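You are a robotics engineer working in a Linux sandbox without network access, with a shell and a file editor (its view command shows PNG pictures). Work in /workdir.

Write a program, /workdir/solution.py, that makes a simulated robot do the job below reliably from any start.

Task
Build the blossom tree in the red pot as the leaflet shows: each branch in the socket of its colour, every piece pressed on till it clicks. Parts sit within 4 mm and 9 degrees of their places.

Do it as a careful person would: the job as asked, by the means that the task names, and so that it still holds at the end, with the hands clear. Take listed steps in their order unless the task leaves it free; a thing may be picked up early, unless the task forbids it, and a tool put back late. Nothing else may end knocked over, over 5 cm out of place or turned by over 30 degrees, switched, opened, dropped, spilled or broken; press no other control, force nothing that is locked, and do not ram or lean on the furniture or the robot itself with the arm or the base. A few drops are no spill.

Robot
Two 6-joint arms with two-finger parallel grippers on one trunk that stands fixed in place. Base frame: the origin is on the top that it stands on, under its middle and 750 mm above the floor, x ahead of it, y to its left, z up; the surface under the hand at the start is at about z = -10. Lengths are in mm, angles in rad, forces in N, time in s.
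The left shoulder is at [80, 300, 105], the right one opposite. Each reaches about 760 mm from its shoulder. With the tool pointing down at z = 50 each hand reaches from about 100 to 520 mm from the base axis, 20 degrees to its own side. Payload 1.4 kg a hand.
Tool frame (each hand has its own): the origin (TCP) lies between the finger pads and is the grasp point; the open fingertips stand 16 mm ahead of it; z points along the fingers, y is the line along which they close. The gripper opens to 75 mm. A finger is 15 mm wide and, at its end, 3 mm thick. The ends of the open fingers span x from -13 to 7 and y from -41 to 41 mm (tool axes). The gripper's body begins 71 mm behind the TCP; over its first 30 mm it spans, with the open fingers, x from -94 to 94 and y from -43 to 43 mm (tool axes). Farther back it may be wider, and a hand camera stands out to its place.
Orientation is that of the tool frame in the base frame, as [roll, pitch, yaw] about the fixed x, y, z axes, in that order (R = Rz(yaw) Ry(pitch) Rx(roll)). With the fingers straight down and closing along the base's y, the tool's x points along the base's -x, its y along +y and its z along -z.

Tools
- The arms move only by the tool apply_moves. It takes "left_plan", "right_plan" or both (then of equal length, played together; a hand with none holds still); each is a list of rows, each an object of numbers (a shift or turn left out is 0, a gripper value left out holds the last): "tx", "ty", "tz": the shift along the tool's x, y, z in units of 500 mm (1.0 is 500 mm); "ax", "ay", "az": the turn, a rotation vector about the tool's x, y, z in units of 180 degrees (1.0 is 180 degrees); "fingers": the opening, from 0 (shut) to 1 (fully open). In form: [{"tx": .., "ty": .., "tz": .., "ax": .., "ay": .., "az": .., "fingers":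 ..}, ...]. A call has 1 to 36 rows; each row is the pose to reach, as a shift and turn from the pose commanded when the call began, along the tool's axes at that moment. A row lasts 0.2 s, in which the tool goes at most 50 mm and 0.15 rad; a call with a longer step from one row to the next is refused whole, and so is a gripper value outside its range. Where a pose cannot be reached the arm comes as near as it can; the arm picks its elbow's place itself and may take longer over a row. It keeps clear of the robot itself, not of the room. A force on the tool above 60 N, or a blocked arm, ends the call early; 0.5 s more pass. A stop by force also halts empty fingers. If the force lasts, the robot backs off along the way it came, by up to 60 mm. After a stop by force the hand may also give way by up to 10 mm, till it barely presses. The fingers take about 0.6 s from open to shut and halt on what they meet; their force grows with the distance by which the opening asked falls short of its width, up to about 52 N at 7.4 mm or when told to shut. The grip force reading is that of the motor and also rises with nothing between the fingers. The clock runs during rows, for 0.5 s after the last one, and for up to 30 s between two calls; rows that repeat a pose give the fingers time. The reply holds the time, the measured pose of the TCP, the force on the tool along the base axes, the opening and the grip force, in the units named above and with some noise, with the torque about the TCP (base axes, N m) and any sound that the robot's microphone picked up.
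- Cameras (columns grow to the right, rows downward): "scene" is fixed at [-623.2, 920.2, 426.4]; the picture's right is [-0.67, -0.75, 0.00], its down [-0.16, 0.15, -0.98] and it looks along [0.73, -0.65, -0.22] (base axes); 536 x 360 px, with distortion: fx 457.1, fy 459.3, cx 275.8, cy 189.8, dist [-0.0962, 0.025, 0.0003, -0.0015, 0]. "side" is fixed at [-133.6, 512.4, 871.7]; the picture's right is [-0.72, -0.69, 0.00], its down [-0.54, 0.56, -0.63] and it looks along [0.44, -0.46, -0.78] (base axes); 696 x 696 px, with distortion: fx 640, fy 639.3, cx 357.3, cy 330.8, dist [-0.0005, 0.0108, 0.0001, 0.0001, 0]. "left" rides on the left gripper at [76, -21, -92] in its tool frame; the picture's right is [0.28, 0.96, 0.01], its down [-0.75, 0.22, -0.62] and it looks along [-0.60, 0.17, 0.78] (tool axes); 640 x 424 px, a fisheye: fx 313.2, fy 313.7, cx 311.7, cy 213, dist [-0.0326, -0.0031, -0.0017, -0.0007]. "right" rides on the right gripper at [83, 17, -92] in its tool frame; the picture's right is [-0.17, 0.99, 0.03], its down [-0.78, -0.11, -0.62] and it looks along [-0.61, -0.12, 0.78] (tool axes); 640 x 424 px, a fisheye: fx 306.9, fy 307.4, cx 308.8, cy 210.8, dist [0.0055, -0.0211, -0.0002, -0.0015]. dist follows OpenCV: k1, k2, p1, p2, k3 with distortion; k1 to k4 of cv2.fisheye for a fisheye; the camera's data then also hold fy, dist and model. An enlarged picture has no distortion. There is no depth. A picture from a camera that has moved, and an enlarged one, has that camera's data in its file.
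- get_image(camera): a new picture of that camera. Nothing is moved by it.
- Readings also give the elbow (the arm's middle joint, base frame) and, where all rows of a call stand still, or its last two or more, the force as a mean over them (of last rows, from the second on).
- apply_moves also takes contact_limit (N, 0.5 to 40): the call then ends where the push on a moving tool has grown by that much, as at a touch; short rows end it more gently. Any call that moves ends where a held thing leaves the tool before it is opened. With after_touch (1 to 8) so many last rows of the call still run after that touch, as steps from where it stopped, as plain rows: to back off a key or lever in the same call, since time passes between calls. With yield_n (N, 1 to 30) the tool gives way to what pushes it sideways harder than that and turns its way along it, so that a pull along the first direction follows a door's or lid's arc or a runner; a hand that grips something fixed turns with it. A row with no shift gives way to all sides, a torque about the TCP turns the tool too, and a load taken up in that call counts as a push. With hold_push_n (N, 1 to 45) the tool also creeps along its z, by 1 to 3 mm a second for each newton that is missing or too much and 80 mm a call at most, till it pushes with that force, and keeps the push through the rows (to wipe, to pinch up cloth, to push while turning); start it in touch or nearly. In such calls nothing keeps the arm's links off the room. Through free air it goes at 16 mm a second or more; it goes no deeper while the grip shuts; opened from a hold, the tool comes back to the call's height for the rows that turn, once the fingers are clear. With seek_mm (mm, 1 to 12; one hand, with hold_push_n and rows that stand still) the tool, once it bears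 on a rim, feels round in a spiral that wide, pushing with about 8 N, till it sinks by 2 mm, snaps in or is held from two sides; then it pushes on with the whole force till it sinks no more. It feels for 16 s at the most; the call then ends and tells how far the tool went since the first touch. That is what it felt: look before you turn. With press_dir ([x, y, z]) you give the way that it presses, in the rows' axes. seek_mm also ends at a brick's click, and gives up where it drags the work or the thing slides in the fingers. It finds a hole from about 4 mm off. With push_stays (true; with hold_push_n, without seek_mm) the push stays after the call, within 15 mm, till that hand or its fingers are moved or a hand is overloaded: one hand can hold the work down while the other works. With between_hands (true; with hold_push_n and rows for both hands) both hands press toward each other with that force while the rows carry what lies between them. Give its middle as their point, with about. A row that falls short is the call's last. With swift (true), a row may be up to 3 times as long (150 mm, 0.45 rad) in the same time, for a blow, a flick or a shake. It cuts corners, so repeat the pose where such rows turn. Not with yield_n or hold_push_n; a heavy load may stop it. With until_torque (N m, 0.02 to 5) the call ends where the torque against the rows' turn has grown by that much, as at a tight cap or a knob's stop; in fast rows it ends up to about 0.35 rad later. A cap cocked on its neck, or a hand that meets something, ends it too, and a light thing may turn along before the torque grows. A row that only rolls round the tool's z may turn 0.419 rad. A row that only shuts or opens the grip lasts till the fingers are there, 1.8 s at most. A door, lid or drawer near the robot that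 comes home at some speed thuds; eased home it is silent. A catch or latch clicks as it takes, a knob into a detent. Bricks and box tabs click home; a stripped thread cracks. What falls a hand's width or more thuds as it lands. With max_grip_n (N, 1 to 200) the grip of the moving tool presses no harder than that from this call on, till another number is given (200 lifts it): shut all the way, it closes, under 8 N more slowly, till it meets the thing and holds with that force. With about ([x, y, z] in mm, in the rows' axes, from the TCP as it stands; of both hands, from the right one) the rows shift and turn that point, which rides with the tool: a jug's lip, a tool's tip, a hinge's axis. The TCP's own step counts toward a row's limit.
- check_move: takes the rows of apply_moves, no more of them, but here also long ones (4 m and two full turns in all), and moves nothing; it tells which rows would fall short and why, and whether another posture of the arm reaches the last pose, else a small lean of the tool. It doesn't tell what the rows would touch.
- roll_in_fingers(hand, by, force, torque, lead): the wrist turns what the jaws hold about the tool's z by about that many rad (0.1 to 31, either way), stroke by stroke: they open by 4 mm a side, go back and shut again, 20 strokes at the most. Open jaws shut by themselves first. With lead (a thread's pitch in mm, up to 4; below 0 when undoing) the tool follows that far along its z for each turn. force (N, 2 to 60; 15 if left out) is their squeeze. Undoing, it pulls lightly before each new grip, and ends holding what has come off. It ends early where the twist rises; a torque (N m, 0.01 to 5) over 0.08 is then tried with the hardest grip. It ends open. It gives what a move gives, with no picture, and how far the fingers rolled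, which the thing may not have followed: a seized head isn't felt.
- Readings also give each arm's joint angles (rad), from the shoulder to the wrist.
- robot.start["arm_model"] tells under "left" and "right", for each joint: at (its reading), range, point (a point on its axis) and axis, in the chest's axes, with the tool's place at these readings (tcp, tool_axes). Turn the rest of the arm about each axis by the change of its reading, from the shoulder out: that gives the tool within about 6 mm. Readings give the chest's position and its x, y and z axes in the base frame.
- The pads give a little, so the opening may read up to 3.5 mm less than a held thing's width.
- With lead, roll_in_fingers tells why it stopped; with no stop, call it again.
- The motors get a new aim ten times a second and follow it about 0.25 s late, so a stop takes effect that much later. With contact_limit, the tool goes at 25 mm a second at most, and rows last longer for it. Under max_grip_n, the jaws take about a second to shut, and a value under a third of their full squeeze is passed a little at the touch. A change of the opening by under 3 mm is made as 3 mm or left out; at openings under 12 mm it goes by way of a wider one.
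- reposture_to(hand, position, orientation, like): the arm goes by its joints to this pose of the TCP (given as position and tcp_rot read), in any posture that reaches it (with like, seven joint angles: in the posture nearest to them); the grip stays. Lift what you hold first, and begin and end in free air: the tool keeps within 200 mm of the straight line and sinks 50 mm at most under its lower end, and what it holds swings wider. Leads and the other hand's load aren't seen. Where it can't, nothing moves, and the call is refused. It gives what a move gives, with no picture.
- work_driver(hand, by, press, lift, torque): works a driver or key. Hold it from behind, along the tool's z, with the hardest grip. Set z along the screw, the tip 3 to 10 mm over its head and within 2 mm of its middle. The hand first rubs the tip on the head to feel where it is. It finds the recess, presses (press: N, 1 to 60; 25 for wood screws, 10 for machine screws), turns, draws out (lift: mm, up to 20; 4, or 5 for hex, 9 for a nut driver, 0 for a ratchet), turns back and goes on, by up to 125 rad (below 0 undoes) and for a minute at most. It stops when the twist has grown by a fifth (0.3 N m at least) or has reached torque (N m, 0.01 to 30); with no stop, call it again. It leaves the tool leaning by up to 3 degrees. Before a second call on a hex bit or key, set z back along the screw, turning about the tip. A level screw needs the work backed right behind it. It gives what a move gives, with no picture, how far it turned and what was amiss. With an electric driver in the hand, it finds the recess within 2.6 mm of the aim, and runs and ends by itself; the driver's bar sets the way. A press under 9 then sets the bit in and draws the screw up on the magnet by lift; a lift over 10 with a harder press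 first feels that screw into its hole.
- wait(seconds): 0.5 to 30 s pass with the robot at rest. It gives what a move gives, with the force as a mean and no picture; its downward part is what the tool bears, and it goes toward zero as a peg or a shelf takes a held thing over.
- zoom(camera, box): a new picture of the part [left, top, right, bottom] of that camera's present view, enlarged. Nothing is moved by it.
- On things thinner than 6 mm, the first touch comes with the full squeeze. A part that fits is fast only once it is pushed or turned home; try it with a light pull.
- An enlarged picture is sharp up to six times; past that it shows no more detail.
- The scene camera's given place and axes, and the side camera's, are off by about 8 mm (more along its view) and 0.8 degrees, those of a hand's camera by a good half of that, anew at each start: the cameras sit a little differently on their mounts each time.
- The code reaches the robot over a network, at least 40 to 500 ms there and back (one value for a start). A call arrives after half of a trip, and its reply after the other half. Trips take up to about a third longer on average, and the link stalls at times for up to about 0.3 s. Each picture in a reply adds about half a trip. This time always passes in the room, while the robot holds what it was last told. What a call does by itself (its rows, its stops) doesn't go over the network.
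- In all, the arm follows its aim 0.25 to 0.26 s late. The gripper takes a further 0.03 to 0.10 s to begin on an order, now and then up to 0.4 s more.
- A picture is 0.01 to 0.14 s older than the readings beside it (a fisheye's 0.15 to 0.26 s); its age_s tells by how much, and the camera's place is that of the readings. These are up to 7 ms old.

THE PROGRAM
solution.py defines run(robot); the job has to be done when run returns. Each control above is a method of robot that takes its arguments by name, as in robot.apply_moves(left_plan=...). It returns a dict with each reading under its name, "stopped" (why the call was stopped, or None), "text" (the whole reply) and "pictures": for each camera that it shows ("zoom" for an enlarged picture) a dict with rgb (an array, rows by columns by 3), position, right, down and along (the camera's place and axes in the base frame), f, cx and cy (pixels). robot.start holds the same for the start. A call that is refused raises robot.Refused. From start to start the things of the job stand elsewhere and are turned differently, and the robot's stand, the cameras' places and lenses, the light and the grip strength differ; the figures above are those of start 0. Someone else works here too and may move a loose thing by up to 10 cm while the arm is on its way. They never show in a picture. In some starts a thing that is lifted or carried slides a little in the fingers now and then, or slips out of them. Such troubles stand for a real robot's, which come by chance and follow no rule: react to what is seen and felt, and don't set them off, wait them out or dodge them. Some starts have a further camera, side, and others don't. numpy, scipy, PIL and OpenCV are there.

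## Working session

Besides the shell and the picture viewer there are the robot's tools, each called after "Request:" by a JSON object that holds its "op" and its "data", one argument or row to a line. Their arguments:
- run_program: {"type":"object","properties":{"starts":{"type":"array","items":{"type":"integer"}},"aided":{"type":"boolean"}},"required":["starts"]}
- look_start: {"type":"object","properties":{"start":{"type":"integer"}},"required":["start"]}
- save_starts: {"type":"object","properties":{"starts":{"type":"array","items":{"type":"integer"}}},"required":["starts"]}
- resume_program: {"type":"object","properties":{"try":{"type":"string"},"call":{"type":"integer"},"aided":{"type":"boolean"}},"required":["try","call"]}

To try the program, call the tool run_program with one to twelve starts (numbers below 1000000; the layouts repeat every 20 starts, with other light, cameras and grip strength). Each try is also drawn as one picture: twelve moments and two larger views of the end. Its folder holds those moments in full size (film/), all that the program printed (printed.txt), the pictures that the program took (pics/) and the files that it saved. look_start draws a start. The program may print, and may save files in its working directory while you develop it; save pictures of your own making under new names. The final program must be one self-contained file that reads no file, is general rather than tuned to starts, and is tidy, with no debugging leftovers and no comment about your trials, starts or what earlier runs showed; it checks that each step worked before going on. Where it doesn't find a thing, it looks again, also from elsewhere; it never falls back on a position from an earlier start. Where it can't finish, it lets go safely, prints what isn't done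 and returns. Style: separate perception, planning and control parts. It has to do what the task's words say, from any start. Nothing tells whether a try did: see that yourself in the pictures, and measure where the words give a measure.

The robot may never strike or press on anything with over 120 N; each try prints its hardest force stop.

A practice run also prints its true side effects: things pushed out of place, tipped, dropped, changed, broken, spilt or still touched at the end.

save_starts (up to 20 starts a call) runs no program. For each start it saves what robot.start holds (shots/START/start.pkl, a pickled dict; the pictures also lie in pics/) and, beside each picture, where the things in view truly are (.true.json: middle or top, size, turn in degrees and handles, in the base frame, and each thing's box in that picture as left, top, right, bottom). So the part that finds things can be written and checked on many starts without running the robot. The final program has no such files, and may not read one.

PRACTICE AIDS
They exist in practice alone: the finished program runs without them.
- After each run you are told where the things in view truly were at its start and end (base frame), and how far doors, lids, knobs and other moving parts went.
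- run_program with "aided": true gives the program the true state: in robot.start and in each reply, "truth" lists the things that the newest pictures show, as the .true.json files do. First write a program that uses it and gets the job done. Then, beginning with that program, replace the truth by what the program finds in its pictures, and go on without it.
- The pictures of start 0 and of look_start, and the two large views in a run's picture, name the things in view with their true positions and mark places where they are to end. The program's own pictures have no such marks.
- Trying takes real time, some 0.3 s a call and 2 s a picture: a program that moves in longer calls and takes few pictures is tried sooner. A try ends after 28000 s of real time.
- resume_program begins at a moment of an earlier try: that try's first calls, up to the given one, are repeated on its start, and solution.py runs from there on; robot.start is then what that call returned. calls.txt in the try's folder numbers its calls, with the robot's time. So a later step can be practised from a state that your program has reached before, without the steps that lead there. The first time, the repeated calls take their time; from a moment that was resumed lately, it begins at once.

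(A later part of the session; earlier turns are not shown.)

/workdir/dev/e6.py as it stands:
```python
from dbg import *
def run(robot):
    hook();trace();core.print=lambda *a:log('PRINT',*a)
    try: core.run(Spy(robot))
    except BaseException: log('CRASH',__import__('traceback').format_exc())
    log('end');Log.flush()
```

```bash
cd /workdir/src; cat 70_fitting.py
```

```text
STEADYING_FORCE = 18.0


class Part:
    """A place on the tree, the thing that goes there, and how that is handled.

    Each kind tells: depth, how far the thing sinks onto its seat; lead, from how far on it has
    surely found it; nose, its point that goes first; top, its point to press on; turns, by how many
    degrees it may be turned on its seat; opening, width and squeeze of the fingers; held_forces and
    forces, the pushes to try while it is held and with the fingertips; give and stir for those;
    reserve, the push that the placing hand should be able to give.
    """

    anchors = ()  # the parts on which the other hand may hold the tree down while this is pressed

    def __init__(self, name, thing, holder, seat):
        self.name, self.thing, self.holder, self.nominal_seat = name, thing, holder, seat
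        self.belief, self.placed, self.clicked = holder.belief, False, False
        self.bad_grips, self.bad_presses = [], []

    def seat(self):
        if self.holder is None:
            return self.nominal_seat
        return self.holder.pose() @ pose(self.nominal_seat[:3, :3],
                                         self.belief.scale * self.nominal_seat[:3, 3])

    def elsewhere(self, place):
        """The task of setting the thing down at a place in the room instead."""
        other = copy(self)
        other.holder, other.nominal_seat, other.reserve, other.held_forces = None, place, 1, (1,)
        return other

    def best_turn(self, ratings):
        """Of the ratings of grips that differ only by a turn about the seat, the best."""
        return ratings.reshape(len(self.turns), -1).max(0)

    def guesses(self, wide):
        """Poses to look for the thing in; it may have swivelled between the fingers."""
        if not (wide and isinstance(self.thing.holder, Arm)):
            return self.thing.local[None]
        return swivels(np.arange(-60, 61, 10) * DEG) @ self.thing.local

    def as_placed(self, grips):
        """For some grips the tool's poses against the seat, and what each is worth."""
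        return grips, 1.0

    def take_as_seated(self):
        self.thing.holder, self.thing.local = self.holder, self.seat()
        if self.holder is not None:
            self.thing.local = inverse(self.holder.pose()) @ self.seat()

    def reshape(self):
        """Gives the thing the shape that it has in its present holder."""

    def summit(self):
        return self.thing.point(self.top)

    def bearable(self):
        """The push on the seat that does not tip the pot."""
        point = carry(inverse(self.holder.root().pose()), self.seat()[:3, 3]) / self.belief.scale
        return POT_LEAST_WEIGHT / max(norm(point[:2] / POT_FOOT, 4) - 1, 0.01)

    @contextmanager
    def listening(self, hand):
        """Takes a click that comes meanwhile as this part's, even if the step is cut short."""
        hand.heard = ""
        try:
            yield
        finally:
            self.clicked = hand.clicked()

    def offset(self):
        return inverse(self.seat()) @ self.thing.pose()

    def sits(self):
        return norm(self.offset()[:3, 3]) < 3.5 and lean_of(self.offset()) < 8 * DEG

    def tool_at(self, height):
        """Where the hand that holds the thing has to be for it to hover over its seat."""
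        return self.seat() @ pose(at=height * Z) @ self.as_placed(inverse(self.thing.local))[0]

    def height(self):
        """How far the held thing is above its seat."""
        return carry(self.thing.holder.pose() @ inverse(self.tool_at(0)) - np.eye(4),
                     self.seat()[:3, 3])[2]


class TrunkPart(Part):
    depth, lead, nose, top, turns = TRUNK_PEG, 3.2, -TRUNK_PEG * Z, TRUNK_FORK, (0,)
    opening, width, squeeze, give, stir = 31, 15.3, 200, 10, 0.15
    reserve, held_forces, forces = 48, (12, 19, 26, 33, 40, 48), (20, 28, 35, 42, 49, 56)

    def grips(self):
        return fingertips_at(self.belief.scale * np.array([-2, -3, 88]), (-90, 90), range(0, 41, 8))


class BranchPart(Part):
    depth, lead, nose, top, turns = BRANCH_PEG, 3.2, -BRANCH_PEG * Z, BRANCH_CUBE_TOP * Z, (0,)
    opening, width, squeeze, give, stir = 17, 9.0, 200, 10, 0.15
    reserve, held_forces, forces = 0, (), (12, 20, 28, 35, 42, 49, 56)

    HANDLES = {"tip": (0.57, 0.6, 0.63, 0.66, 0.7), "left": (0.35, 0.45, 0.55),
               "right": (0.35, 0.45, 0.55)}  # how far along each limb it may be gripped

    def __init__(self, colour, branch, trunk):
        super().__init__(f"{colour} branch", branch, trunk, SOCKETS[colour])
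        self.colour = colour

    def grips(self):
        """Across the limb or a twig, where the shut fingers miss the rest of the branch."""
        scale, grips = self.belief.scale, []
        balls, shut = scale * self.thing.shape.balls, hand_balls(scale * self.width, -200 * Z)
        for name, shares in self.HANDLES.items():
            curve = limb_curve(branch_knots(self.colour, name))
            for share in shares:
                point, along = scale * curve(share)[:3], unit(curve(share, 1)[:3])
                heading = np.arctan2(along[1], along[0]) / DEG
                spins = pose(about(along, np.arange(-36, 37, 9) * DEG), point)
                tools = fingertips_at((0, 0, 0), (heading, heading + 180), range(-15, 41, 5))
                tools = (spins[:, None] @ tools @ pose(at=7 * Z)).reshape(-1, 4, 4)
                grips += [t for t in tools if ball_gaps(balls, moved_balls(t, shut)).min() > -0.8]
        return np.array(grips)


class FlowerPart(Part):
    depth, lead, nose, top, turns = PIN_HEIGHT, 1.6, np.zeros(3), 23 * Z, range(0, 360, 15)
    opening, width, squeeze, give, stir = 42, 25.0, 7, 7, 0.08
    # A harder push with the flower between the fingers can lever it off its pin.
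    reserve, held_forces, forces = 20, (4, 6, 8), (9, 13, 17, 20, 24, 28, 32, 36, 40)

    TILTS = np.array([-30, -20, -9, 3, 15, 25, 35])  # of the fingers against the stem
    STEEP_TILTS = np.array([44, 56, 68, 85, 150])  # for toppled flowers

    def __init__(self, flower, flowers, holder, twig, pin, anchors):
        super().__init__(f"{flower.name} on the {holder.name} ({twig})", flower, holder, pose(at=pin))
        self.choices = [other for other in flowers if other.name == flower.name]
        self.anchors = anchors

    def guesses(self, wide):
        """A flower may also have toppled, and its turn about the stem may be unknown."""
        thing, poses, head = self.thing, super().guesses(wide), self.belief.scale * 15 * Z
        if wide and not isinstance(thing.holder, Arm):
            leans = [about(Z, way * DEG) @ about(Y, lean * DEG) for lean in FLOWER_RESTS
                     for way in range(0, 360, 24 if lean % 180 else 360)]
            poses = pose(np.array(leans), carry(thing.local, head)) @ pose(at=-head)
        spins = np.arange(0, 72, 18 if wide else 72 if thing.turn_known else 12) * DEG
        return (poses[:, None] @ upright((0, 0, 0), spins)).reshape(-1, 4, 4)

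    def reshape(self):
        thing, ratio = self.thing, 1.0
        if isinstance(thing.holder, Arm):
            ratio = min(1.0, thing.holder.opening / self.belief.scale / FLOWER_WIDTH)
        thing.shape = flower_shape(thing.name, thing.local[1, :3], ratio)

    def grips(self):
        head, steep = self.belief.scale * 16 * Z, self.STEEP_TILTS
        return fingertips_at(head, self.turns, np.r_[self.TILTS, steep, -steep]) @ pose(at=7 * Z)

    def as_placed(self, grips):
        """A flower that is held too much askew can only be set down, as upright as may be."""
        tilts = np.arctan2(-grips[..., 2, 0], -grips[..., 2, 2])
        excess = tilts - np.clip(tilts, self.TILTS[0] * DEG, self.TILTS[-1] * DEG)
        if self.holder:
            return grips, abs(excess) < 8 * DEG
        return grips @ swivels(excess), 1 / (1 + (excess / 0.15) ** 2)


class Chooser:
    """Plans with which hand, and how, a part is gripped, placed and pressed."""

    def __init__(self, crew):
        self.crew, self.belief = crew, crew.belief

    def space(self, hand, opening):
        """The room that a hand has once the other one is out of its way."""
        return self.crew.space(hand, opening=opening, ignore=self.belief.arms, wary=True)

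    def rate_picking(self, hand, part, grips=None):
        grips = part.grips() if grips is None else grips
        return rate_tools(self.space(hand, part.opening), part.thing.pose() @ grips, part.depth + 6)

    def rate_placing(self, hand, part, grips=None):
        grips, worth = part.as_placed(part.grips() if grips is None else grips)
        with self.belief.imagining():
            part.take_as_seated()
            space, tools = self.space(hand, part.opening), part.seat() @ grips
            worth = worth * rate_pressing(space, tools, part.seat()[:3, 3], part.reserve)
            return rate_tools(space, tools, part.depth + 6, worth)

    def best_grip(self, hand, part):
        """The rating of the best grip for both picking and placing, and that grip."""
        grips = part.grips()
        placing = np.tile(part.best_turn(self.rate_placing(hand, part, grips)), len(part.turns))
        ways = norm(hand.arm.joints_for(part.thing.pose() @ grips) - hand.arm.joints(), axis=1)
        ratings = self.rate_picking(hand, part, grips) * placing * novelty(grips, part.bad_grips)
        best = np.argmax(ratings * (1 - 0.1 * np.tanh(np.nan_to_num(ways))))
        return ratings[best], grips[best]

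    def turn_seat(self, hand, part):
        """Turns a round part's seat to suit the hand that holds its thing; gives the rating."""
        turned = upright((0, 0, 0), np.array(part.turns) * DEG)
        grips = turned @ inverse(part.thing.local)
        bends = norm(hand.arm.joints_for(part.seat() @ grips)[:, 4:], axis=1)
        ratings = self.rate_placing(hand, part, grips) * (1 - 0.1 * np.nan_to_num(bends))
        part.nominal_seat = part.nominal_seat @ turned[ratings.argmax()]
        return ratings.max()

    def can_place(self, hand, part):
        """Whether a thing can be brought onto its seat as it is held, if only just."""
        space = self.crew.space(hand, ignore=[part.thing, *self.belief.arms])
        joints = hand.arm.joints_for(np.array([part.tool_at(0), part.tool_at(part.depth + 9)]))
        return part.as_placed(inverse(part.thing.local))[1] and space.clearance(joints).min() > 0

    def presses(self, part):
        """Ways to press on a part, the best first: hand, tool pose, anchor and tool pose there."""
        options, point = [], part.summit()
        for hand in self.crew.hands:
            tools, ratings = rate_presses(self.space(hand, 0), point, part.forces[-1])
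            near = norm(hand.arm.pose()[:3, 3] - point) < 90
            ratings *= (1 + near) * novelty(tools, part.bad_presses)
            for _ in range(min(3, np.count_nonzero(ratings))):
                tool = tools[ratings.argmax()]
                hold, *steadying = self.steadying(hand, tool, part)
                options.append((hold * ratings.max(), hand, tool, *steadying))
                ratings *= novelty(tools, [tool])
        return [option[1:] for option in sorted(options, key=first, reverse=True)]

    def steadying(self, hand, tool, part):
        """Where to hold the tree down, if at all, while a hand presses: rating, part, tool pose."""
        best, helper = (min(part.bearable() / 28, 1) ** 6, None, None), self.crew.other(hand)
        joints = hand.arm.joints_for(raised(tool, 10))
        aim = joints + strain(hand.arm, joints, part.summit(), -part.forces[-1] * Z)
        with self.belief.imagining():
            hand.arm.read(hand.arm.reading_for(joints), 0)
            space = self.crew.space(helper, opening=0, wary=True)
        for anchor in part.anchors:
            lever = np.tanh(norm((anchor.summit() - part.summit())[:2]) / 120)
            if lever > 2 * best[0]:
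                tools, ratings = rate_presses(space, anchor.summit(), STEADYING_FORCE)
                apart = arms_apart(helper.arm, helper.arm.joints_for(tools), hand.arm, aim)
                ratings *= 0.8 * lever * np.where(apart, 1, 0.3) * novelty(tools, part.bad_presses)
                best = max(best, (ratings.max(), anchor, tools[ratings.argmax()]), key=first)
        return best

    def ease(self, parts):
        """How much room there is for the hardest step with some parts; from 1 up it is ample."""
        hands, least = self.crew.hands, np.inf
        with self.belief.imagining():
            for part in parts:
                if isinstance(part, FlowerPart):
                    rating = 3 * max(self.rate_placing(hand, part).max() for hand in hands)
                    part.take_as_seated()
                else:
                    rating = 18 * max(self.best_grip(hand, part)[0] for hand in hands)
                    part.take_as_seated()
                    load = part.summit(), part.forces[-1]
                    rating = min(rating, 10 * max(rate_presses(self.space(hand, 0), *load)[1].max()
                                                  for hand in hands))
                least = min(least, rating)
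        return least


class Fitter:
    """Picks up parts, puts them on their seats and presses them home."""

    def __init__(self, crew, chooser):
        self.crew, self.belief, self.chooser = crew, crew.belief, chooser

    def see(self, hand, part, shift, spin, enough=0.5):
        """Looks at a part's thing, which may have moved a little; tells whether it is there."""
        belief, thing, doubt = self.belief, part.thing, part.thing.doubt()
        part.reshape()
        thing.loosen(shift, spin, thing.holder.pose() if isinstance(thing.holder, Arm) else None)
        picture = hand.picture(thing.centre(), 1.25 * thing.shape.size + max(20, 4 * doubt))
        before, best, result = belief.snapshot(), 0.0, belief.snapshot()
        for wide, reach in ((False, 8.0), (True, max(14.0, 3 * doubt))):
            belief.restore(before)
            thing.loosen(5.0 * wide, 10 * DEG * wide, pose(at=thing.centre()))
            share = locate(belief, picture, thing, part.guesses(wide), reach)
            if share > max(enough, best + 0.05, 0.62 * wide):
                best, result = share, belief.snapshot()
            if best > 0.75:
                break
        belief.restore(result)
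        thing.turn_known = best > 0
        return thing.turn_known

    def approach(self, hand, part):
        """Brings the open fingers near a thing, looking at it on the way; gives the grip."""
        crew, thing, hoped = self.crew, part.thing, 0.0
        crew.park(crew.other(hand))
        for share in (1.0, 0.45, 0.45, 0.45):
            rating, grip = self.chooser.best_grip(hand, part)
            if rating <= 0.3 * hoped:
                raise Trouble(f"there is too little room to grip the {thing.name}")
            hoped, tool = rating, thing.pose() @ grip
            _, way = way_out(crew.space(hand, opening=part.opening), tool, 2.0)
            if share == 1 or rows_needed(hand.arm.pose(), pose(at=way) @ tool) > 0.7:
                crew.reach(hand, pose(at=way) @ tool, opening=part.opening)
            if share < 1:
                hand.line(pose(at=share * way) @ tool)
            if not self.see(hand, part, [0.5, 0.5, 0.2], 0.5 * DEG):
                break
            change = inverse(tool) @ thing.pose() @ grip
            if share < 1 and norm(change[:3, 3]) < 4 and norm(turn_vector(change)) < 4 * DEG:
                return grip
        raise Trouble(f"the {thing.name} is not where it was")

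    def pick(self, hand, part):
        thing, arm = part.thing, hand.arm
        grip = self.approach(hand, part)
        thing.taken_from, thing.turn_known = thing.pose(), False
        hand.line(thing.pose() @ grip)
        hand.settle(thing.pose() @ grip, FINGERTIP, 1.2)
        hand.grip(0, part.squeeze)
        if not hand.holds() or abs(arm.opening - self.belief.scale * part.width) > 6:
            raise Trouble(f"the fingers missed the {thing.name}")
        thing.turn_known = True
        thing.hand_to(arm)
        thing.local = pose(at=-Y * carry(thing.local @ grip, PINCH)) @ thing.local
        hand.line(raised(arm.pose(), part.depth + 8))
        self.see(hand, part, [1.0, 0.4, 1.0], 3 * DEG, enough=0.7)
        if not hand.holds():
            raise Trouble(f"the {thing.name} is not in the hand")

    def watch(self, hands, part):
        """Measures a thing against its seat, allowing for either to have been shifted."""
        belief, thing = self.belief, part.thing
        pot = part.holder and part.holder.root()
        tree = [t for t in belief.things if t.root() is pot and t is not thing]
        part.reshape()
        view = (part.seat()[:3, 3] + thing.centre()) / 2, thing.shape.size + 50
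        pictures = [hand.picture(*view) for hand in (hands if tree else hands[:1])]
        before, results = belief.snapshot(), []
        for shift, slide in ((0.3, 0.0), (6.0, 0.0), (6.0, 4.0)):
            belief.restore(before)
            thing.loosen(slide, 2 * slide * DEG, hands[0].arm.pose())
            if tree:
                pot.loosen([shift, shift, 0], [0, 0, 0.7 * shift * DEG])
            shares = [observe(belief, picture, [thing] + tree) for picture in pictures]
            own, *others = (max(seen.get(t, 0) for seen in shares) for t in [thing] + tree)
            worst = min(own, np.mean(sorted(others)[-2:] or [1]))
            total = sum(sum(seen.values()) for seen in shares)
            results.append((total - 0.1 * len(results), worst, belief.snapshot()))
            if worst > 0.7:
                break
        _, worst, state = max(results, key=first)
        belief.restore(state)
        if worst < FITS and tree:
            raise Trouble(f"the {thing.name} or its seat is not where it should be")

    def bring(self, hand, part):
        """Carries a thing to above its seat and brings the other hand's camera to watch it."""
        crew, helper = self.crew, self.crew.other(hand)
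        self.chooser.turn_seat(hand, part)
        if part.holder and not self.chooser.can_place(hand, part):
            raise BadGrip(f"the {part.thing.name} cannot be placed as it is held")
        crew.park(helper)
        crew.reach(hand, part.tool_at(part.depth + 9), 10.0)
        if part.holder:
            target = part.seat()[:3, 3] + part.depth * Z
            own, seated = unit(target - hand.arm.camera()[:3, 3]), hand.arm.joints_for(part.tool_at(0))
            aim = seated + strain(hand.arm, seated, target, -max(part.held_forces, default=0) * Z)

            def cost(joints, directions):
                return (abs(directions @ own) + 0.15 * norm(joints - helper.arm.joints(), axis=1)
                        - 2 * arms_apart(helper.arm, joints, hand.arm, aim))

            for farthest, spare, aside in ((260, 25, 0.4), (300, 30, 1.0), (360, 70, 1.0)):
                if crew.face(helper, target, (140, farthest), cost=cost, spare=spare, aside=aside):
                    break

    def insert(self, hand, part):
        """Feels a hovering thing onto its seat, and presses it on if its grip allows that."""
        thing, depth = part.thing, self.belief.scale * part.depth
        hands = [hand, self.crew.other(hand)]
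        thing.loosen([2.5, 0.4, 2.5], np.array([2, 4, 2]) * DEG, hand.arm.pose())
        self.watch(hands, part)
        for radius, wobble in ((1.5, 3 * DEG), (2.0, 4 * DEG), (2.5, 5 * DEG)):
            hand.line(part.tool_at(depth + 4))
            thing.loosen(0.3, 0.7 * DEG, hand.arm.pose())
            self.watch(hands, part)
            hand.settle(part.tool_at(depth + 3), carry(thing.local, self.belief.scale * part.nose), 1.0)
            seat = part.seat()[:3, 3]
            hand.feel_down(part.tool_at(depth + 1.5), part.tool_at(depth - 6), radius, seat)
            if part.height() > depth - part.lead:
                continue
            hand.line(part.tool_at(0.5), 3.0, free=False)
            if part.height() > 4:
                hand.feel_down(part.tool_at(part.height()), part.tool_at(0), 0.5, seat, wobble)
            if part.height() < 4:
                return hand.press(seat, part.held_forces, part.give, part.stir)
        raise BadGrip(f"the {part.name} does not go on")

    def release(self, hand, part):
        part.thing.hand_to(part.holder)
        part.take_as_seated()
        part.reshape()
        part.placed = True
        hand.grip(part.opening)
        self.crew.back_off(hand)
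        self.check_seated([hand, self.crew.other(hand)], part)

    def check_seated(self, hands, part):
        part.thing.loosen(1.0, 2 * DEG)
        part.thing.root().loosen([1.5, 1.5, 0], [0, 0, DEG])
        self.watch(hands, part)
        if part.holder and not part.sits():
            raise Trouble(f"the {part.name} does not sit right")

    def look_at(self, part):
        """Looks closely for a thing, from several sides if need be; gives the hand that sees it."""
        for hand in self.crew.hands:
            self.crew.park(self.crew.other(hand))
            if (self.crew.face(hand, part.thing.centre(), (140, 260), aside=0.8)
                    and self.see(hand, part, 2, 5 * DEG)):
                return hand
        return None

    def is_seated(self, part):
        hand = self.look_at(part)
        if hand:
            self.watch([hand], part)
        return bool(hand) and part.sits()

    def choose_press(self, part):
        """Clears the way for the hand that is to press on a part; gives the forces and the way."""
        crew = self.crew
        for hand, tool, anchor, helper_tool in self.chooser.presses(part):
            for mover in crew.hands if anchor else [crew.other(hand)]:
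                crew.park(mover)
            joints = hand.arm.joints_for(tool)
            per_newton = strain(hand.arm, joints, part.summit(), -Z)
            forces = list(part.forces)
            while forces[-1] >= part.forces[-1] / 2:
                if hand.can_aim_at(joints + forces[-1] * per_newton):
                    return forces, hand, tool, anchor, helper_tool
                forces.pop()
        raise Trouble(f"there is no room to press on the {part.name}")

    @contextmanager
    def touching(self, hand, part, stance):
        """Keeps the shut fingers of a hand on a part meanwhile, in a pose against its top."""
        def tool(height):
            return pose(at=part.summit() + height * Z) @ stance

        _, way = way_out(self.crew.space(hand, opening=0), tool(8))
        self.crew.reach(hand, pose(at=way) @ tool(8), 10.0, opening=0)
        hand.line(tool(8))
        self.watch([hand], part)
        hand.settle(tool(3), FINGERTIP)
        hand.line(tool(-0.5), 2.0, free=False)
        yield
        hand.line(tool(8), free=False)
        self.crew.back_off(hand)

    def push_home(self, part):
        """Presses a thing on with the fingertips; the other hand keeps the tree from tipping."""
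        forces, hand, tool, anchor, helper_tool = self.choose_press(part)
        helper, stance = self.crew.other(hand), pose(at=-part.summit()) @ tool
        part.bad_presses.append(tool)
        with ExitStack() as stack:
            if anchor:
                part.bad_presses.append(helper_tool)
                stack.enter_context(self.touching(helper, anchor, pose(at=-anchor.summit()) @ helper_tool))
                stack.enter_context(helper.bearing_on(anchor.summit(), STEADYING_FORCE))
            with part.listening(hand), self.touching(hand, part, stance):
                hand.press(part.summit(), forces, part.give, part.stir)
        self.check_seated([hand], part)
        if not part.clicked:
            raise Trouble(f"the {part.name} did not click")
```

```bash
cd /workdir/dev; python3 build.py e6.py; cat dbg.py; cat ed.py; cat rs.py; cat e7.py; cat lg.sh; cat snaps.py
```

```text
from core import *
import core,pickle,time,os
np.set_printoptions(precision=2,suppress=True,linewidth=170)
def draw(belief,pic,owners=None,size=533,text='',crop=False):
    owners=owners or belief.things+belief.arms
    os_=outlines(belief,pic,owners);tc=inverse(pic.arm.camera())
    for o in os_: o.place(pic,tc)
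    x0=np.zeros(2);sd=pic.size.max()
    if crop and os_:
        u=np.vstack([o.pixels for o in os_]);lo,hi=u.min(0)-15,u.max(0)+15;sd=(hi-lo).max();x0=(lo+hi)/2-sd/2
    k=size/sd;im=cv2.warpAffine(pic.rgb[...,::-1],np.array([[k,0,-k*x0[0]],[0,k,-k*x0[1]]]),(size,size),flags=cv2.INTER_LINEAR)
    im=(255*(np.clip(im,0,255)/255)**.75).astype(np.uint8)
    for o in os_:
        r,s=find_edges(pic,o,max(2.5,.5*o.per_mm))
        for u,a,b in zip(o.pixels,r,s):
            cv2.circle(im,tuple(int(v) for v in np.round((u-x0)*k*16)),13,(255,255,0) if b>.08 and abs(a)<max(1.2,.3*o.per_mm) else (255,0,255),-1,cv2.LINE_AA,4)
    im=np.ascontiguousarray(im[::-1,::-1])
    cv2.putText(im,text,(4,14),0,.45,(0,0,0),3);cv2.putText(im,text,(4,14),0,.45,(255,255,255),1)
    return im
def sheet(ims,name='a',cols=3):
    ims=list(ims);ims+=[ims[0]*0]*(-len(ims)%cols)
    cv2.imwrite(f'/workdir/view/{name}.png',np.vstack([np.hstack(ims[i:i+cols]) for i in range(0,len(ims),cols)]))
def p6(T): return np.r_[T[:3,3],Rotation.from_matrix(T[:3,:3]).as_euler('xyz',degrees=True)]
def nm(o): return getattr(o,'name',None) or o.side
def sh(s): return ' '.join(f'{nm(o)}:{v:.2f}' for o,v in s.items())
def armstr(a): return f'{a.side} off{a.offset/DEG} sag{a.sag/DEG} base{p6(a.base)}'
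class Log:
    f=None;n=0;calls=0;t0=time.time();depth=0;time=0
def log(*a):
    if Log.f is None: Log.f=open('log.txt','w')
    print(f'[{Log.calls} {Log.time:.0f}s {time.time()-Log.t0:.0f}]',*a,file=Log.f,flush=True)
class Spy:
    def __init__(s,r): s.r=r;s.start=r.start;s.Refused=r.Refused
    def __getattr__(s,k):
        if k.startswith('__') or k=='r': raise AttributeError(k)
        def f(**kw):
            Log.calls+=1;r=getattr(s.r,k)(**kw);Log.time=r.get('time',Log.time)
            x={k:v for k,v in r.items() if not k.startswith(('left_','right_','chest','truth','text','time','pictures','left joints','right joints')) and v}
            if x and k=='apply_moves': log('REPLY',x)
            if r.get('truth'): Log.truth=r['truth']
            return r
        return f
    def __getstate__(s): return {}
def hook(job=None):
    """log every picture once, with the belief as it stands when the next robot call is made"""
    ob,lo,pi,se=core.observe,core.locate,Hand.picture,Hand.send;pend=[]
    def flush():
        for p in pend:
            B=p.arm.belief
            if hasattr(p,'txt'): cv2.imwrite(f'ov_{p.n:04d}.jpg',draw(B,p,size=640,text=f'{p.n} {p.arm.side} {p.txt}'))
        pend.clear()
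    def observe(B,p,o):
        s=ob(B,p,o)
        if not Log.depth: p.txt=sh(s);log('see',p.n,p.arm.side,p.txt,'| miss' if not s else '','s=%.4f'%B.scale)
        return s
    def locate(B,p,t,*a,**k):
        Log.depth+=1;s=lo(B,p,t,*a,**k);Log.depth-=1;p.txt=f'loc {t.name}:{s:.2f}';log('locate',p.n,p.arm.side,p.txt);return s
    def picture(s,*a,**k):
        flush();p=pi(s,*a,**k);p.n=Log.calls;pend.append(p);p.txt=''
        if getattr(Log,'keep',1):
            rgb=p.rgb;p.rgb=None;pickle.dump(p,open(f'pic_{p.n:04d}.pkl','wb'));p.rgb=rgb
        return p
    def send(s,*a,**k): flush();return se(s,*a,**k)
    core.observe=observe;core.locate=locate;Hand.picture=picture;Hand.send=send;Log.flush=flush;log('start')
def loadpic(run,n):
    import glob
    d=glob.glob(f'/workdir/runs/{run}')[0];p=pickle.load(open(f'{d}/pic_{n:04d}.pkl','rb'))
    p.rgb=cv2.GaussianBlur((cv2.imread(sorted(glob.glob(f'{d}/pics/*_zoom.png'),key=lambda f:int(f.split('/')[-1].split('_')[0]))[sorted(glob.glob(f'{d}/pic_*.pkl')).index(f'{d}/pic_{n:04d}.pkl')-len(glob.glob(f'{d}/pic_*.pkl'))])[...,::-1]*p.arm.gains).astype(np.float32),(0,0),.8);return p
def save(name,**st):
    Log.flush();pickle.dump(st,open(f'ck_{name}.pkl','wb'));log('CHECKPOINT',name,Log.calls)
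def load(run,name,robot):
    st=pickle.load(open(f'/workdir/runs/{run}/ck_{name}.pkl','rb'));sp=Spy(robot)
    for h in st['crew'].hands: h.robot=sp;h.reply=robot.start;h.__dict__.setdefault('swing',h.arm.reading[0]);h.__dict__.setdefault('drag',np.zeros(6));h.__dict__.setdefault('bias',np.zeros(6));h.__dict__.setdefault('friction',JOINT_FRICTION)
    return st
def rep(h): return f"{h.side} F{h.value('contact_force')} op{h.value('opening')} g{h.value('gripper_force')} tcp{p6(h.arm.pose())}"
def picns(r): return sorted(int(f[-8:-4]) for f in __import__('glob').glob(f'/workdir/runs/{r}/pic_*.pkl'))
class NoRobot: start={};Refused=Exception
def trace():
    import functools
    def wrap(cls,name,post=None):
        f=getattr(cls,name)
        @functools.wraps(f)
        def g(s,*a,**k):
            for x in a:
                if isinstance(x,Part): Log.part=x
            try: r=f(s,*a,**k)
            except Trouble as t: log('TROUBLE in',name,t);raise
            if post: log(name,post(s,a,k,r))
            return r
        setattr(cls,name,g)
    def off():
        p=getattr(Log,'part',None)
        if p is None or p.thing is None: return ''
        o=p6(p.offset());return f'off{o.round(1)}' if norm(o[:3])<40 else ''
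    def st(h): return f"{h.side[0]} F{h.value('contact_force').round().astype(int)} op{h.value('opening')} g{h.value('gripper_force'):.0f} {off()}"
    wrap(Hand,'line',lambda s,a,k,r:f'e{(s.arm.pose()-a[0])[:3,3].round(1)} {st(s)}')
    wrap(Hand,'feel_down',lambda s,a,k,r:st(s))
    wrap(Hand,'grip',lambda s,a,k,r:st(s))
    pl=Hand.play
    def play(s,aims,*a,**k):
        pl(s,aims,*a,**k)
        if __import__('sys')._getframe(1).f_code.co_name=='press': log(' push',s.value('contact_force').round(),s.value('opening'),off(),'tip',(carry(s.arm.pose(),FINGERTIP)-Log.tip).round(1),(turn_vector(s.arm.pose()@inverse(Log.T))/DEG).round(1),'oth',s.reply[('left' if s.side=='right' else 'right')+'_contact_force'][2])
    pr=Hand.press
    def press(s,p,f,*a,**k):
        Log.T=s.arm.pose();Log.tip=carry(s.arm.pose(),FINGERTIP)
        if f: log('press',s.side[0],p6(s.arm.pose()).round(),'d',(p-Log.tip).round(1),a,'st',strain(s.arm,s.arm.joints(),p,-f[-1]*Z))
        return pr(s,p,f,*a,**k)
    Hand.press=press
    Hand.play=play
    wrap(Chooser,'turn_seat',lambda s,a,k,r:f'{a[0].side} {r:.2f}')
    wrap(Chooser,'ease',lambda s,a,k,r:f'{r:.2f}')
    wrap(Fitter,'choose_press',lambda s,a,k,r:f'{r[0][-1]} {r[1].side} {r[3] and r[3].name}')
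    wrap(Builder,'turn_tree',lambda s,a,k,r:p6(s.pot.pose()))
    wrap(Builder,'best_flower',lambda s,a,k,r:f'{a[0].side} {r[0]:.2f} {r[1] and r[1].centre().round()}')
    wrap(Survey,'find_flowers',lambda s,a,k,r:f'{sum(f in s.belief.things for f in a[0])}/{len(a[0])}')
    wrap(Fitter,'watch',lambda s,a,k,r:off())
    pp=core.plan_path
    def plan_path(sp,a,b,gap,*r):
        t=time.time();p=pp(sp,a,b,gap,*r)
        if not p or gap<30: log('path',sp.arm.side,gap,p and len(p),'%.1fs'%(time.time()-t),*((sp.clearance([a,b]),a,b) if not p and gap<20 else ()))
        return p
    core.plan_path=plan_path
    ta=Hand.take_aim_anew
    def anew(s): log('ANEW aim',s.aim,'at',s.arm.reading);ta(s)
    Hand.take_aim_anew=anew
    fc=Crew.face
    def face(s,*a,**k):
        r=fc(s,*a,**k)
        if not r: log('NOFACE')
        return r
    Crew.face=face
    for n in ('pick','bring','insert','release','push_home'): wrap(Fitter,n,lambda s,a,k,r:f'DONE {off()} clicked={Log.part.clicked} local{p6(Log.part.thing.local).round(1)}')
    for n in ('advance','recover'): wrap(Builder,n)
    mo=Builder.mount
    def mount(s,part):
        if part.holder is None: log('RELAY',part.seat()[:3,3]);return mo(s,part)
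        save(str(19-len(s.todo)),b=s,crew=s.crew);log('PART',19-len(s.todo),part.name);return mo(s,part)
    Builder.mount=mount
def world(n):
    old=n in (21,22,23,24,28,29,34,38)
    st=load(f'{"019" if old else "025"}_start{n}','wood',NoRobot);B=st['crew'].belief
    if old: B.fixtures.pop();st['fl']=[]
    st['trunk'].shape=trunk_shape()
    for c in st['br']: st['br'][c].shape=branch_shape(c)
    return st
def seat_it(p): s=p.seat();p.thing.holder=p.holder;p.thing.local=inverse(p.holder.pose())@s
def sub(f,a,b):
    import glob
    f=glob.glob(f'/workdir/src/{f}*')[0] if f[0].isdigit() else f
    s=open(f).read();assert s.count(a)==1,(f,a,s.count(a));open(f,'w').write(s.replace(a,b,1))
def swap(f,start,end,new):
    import glob
    f=glob.glob(f'/workdir/src/{f}*')[0] if f[0].isdigit() else f
    s=open(f).read();assert s.count(start)==1,(start,s.count(start));i=s.index(start);j=s.index(end,i+len(start)) if end else len(s);open(f,'w').write(s[:i]+new+s[j:])
# rs.py RUN:CK:N[:code] ... -> writes resume.json and prints the calls
import sys,json,re
out=[]
for a in sys.argv[1:]:
    run,ck,n,*code=a.split(':',3)
    l=next(l for l in open(f'/workdir/runs/{run}/log.txt') if f'CHECKPOINT {ck} ' in l)
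    call,t=re.match(r'\[(\d+) (\d+)s',l).groups();out.append(dict(run=run,ck=ck,n=int(n),time=float(t),code=''.join(code)));print(run,'call',call,t)
json.dump(out,open('/workdir/dev/resume.json','w'))
from dbg import *
def run(robot):
    hook();trace();core.print=lambda *a:log('PRINT',*a)
    import json
    key=min(json.load(open('/workdir/dev/resume.json')),key=lambda k:abs(k['time']-robot.start['time']))
    try:
        b=load(key['run'],key['ck'],robot)['b'];log('RESUME',key)
        wood={}
        for p in b.todo:
            if isinstance(p,FlowerPart) and 'anchors' not in vars(p):
                T=next(t for t in b.belief.things if t.name=='trunk')
                p.anchors=[BranchPart(t.name.split()[0],t,T) for t in b.belief.things if 'branch' in t.name]
        exec(key.get('code',''),globals(),locals())
        for k in range(key['n']): b.mount(b.todo[0]);b.todo.pop(0)
    except BaseException: log('CRASH',__import__('traceback').format_exc())
    log('end');Log.flush()
#!/bin/bash
sed 's/ tcp[^]]*]//; s/ s=.*//; s/  */ /g; s/\[ /[/g; s/ branch//g; s/^\[\([0-9]*\) [^]]*\]/\1/; s/:0\./:/g' /workdir/runs/$1/log.txt | cut -c1-${2:-130}
import sys,re,glob
# per part: h<step>=held snap at commanded force, p<force>=fingertip snap, X<force>=came off
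HF=(4,6,8,11,14,17,20);PF=(9,13,17,20,24,28,32,36,40)
for pat in sys.argv[1:]:
  for d in sorted(glob.glob('/workdir/runs/'+pat)):
    o=[];L=open(d+'/log.txt').read().split('\n');k=0;p=0
    for i,l in enumerate(L):
        m=re.search(r'PART (\d+)',l)
        if m:
            p=int(m[1]);o.append(' | ' if p in (5,8,11,14,17) else ' ')
        if '] press ' in l: k=0;mx=0
        m=re.search(r'push \[(.*?)\] ([\d.]+) .*tip \[(.*?)\]',l)
        if m:
            mx=max(mx,float(m[1].split()[2]));held=float(m[2])>3;F=(HF if held else PF)[min(k,6+2*(not held))];k+=1
            if 'snap' in L[i-1]: o.append(f"{mx:.0f}" if p<5 else f"{'h' if held else 'p'}{F}")
            if p>4 and float(m[3].split()[2])<-12: o.append(f"X{F}")
        elif 'snap' in L[i-1]: o.append('0')
        if 'PRINT' in l and 'left the tool' in l: o.append('L')
    print(d.split('_start')[-1],''.join(o))
```

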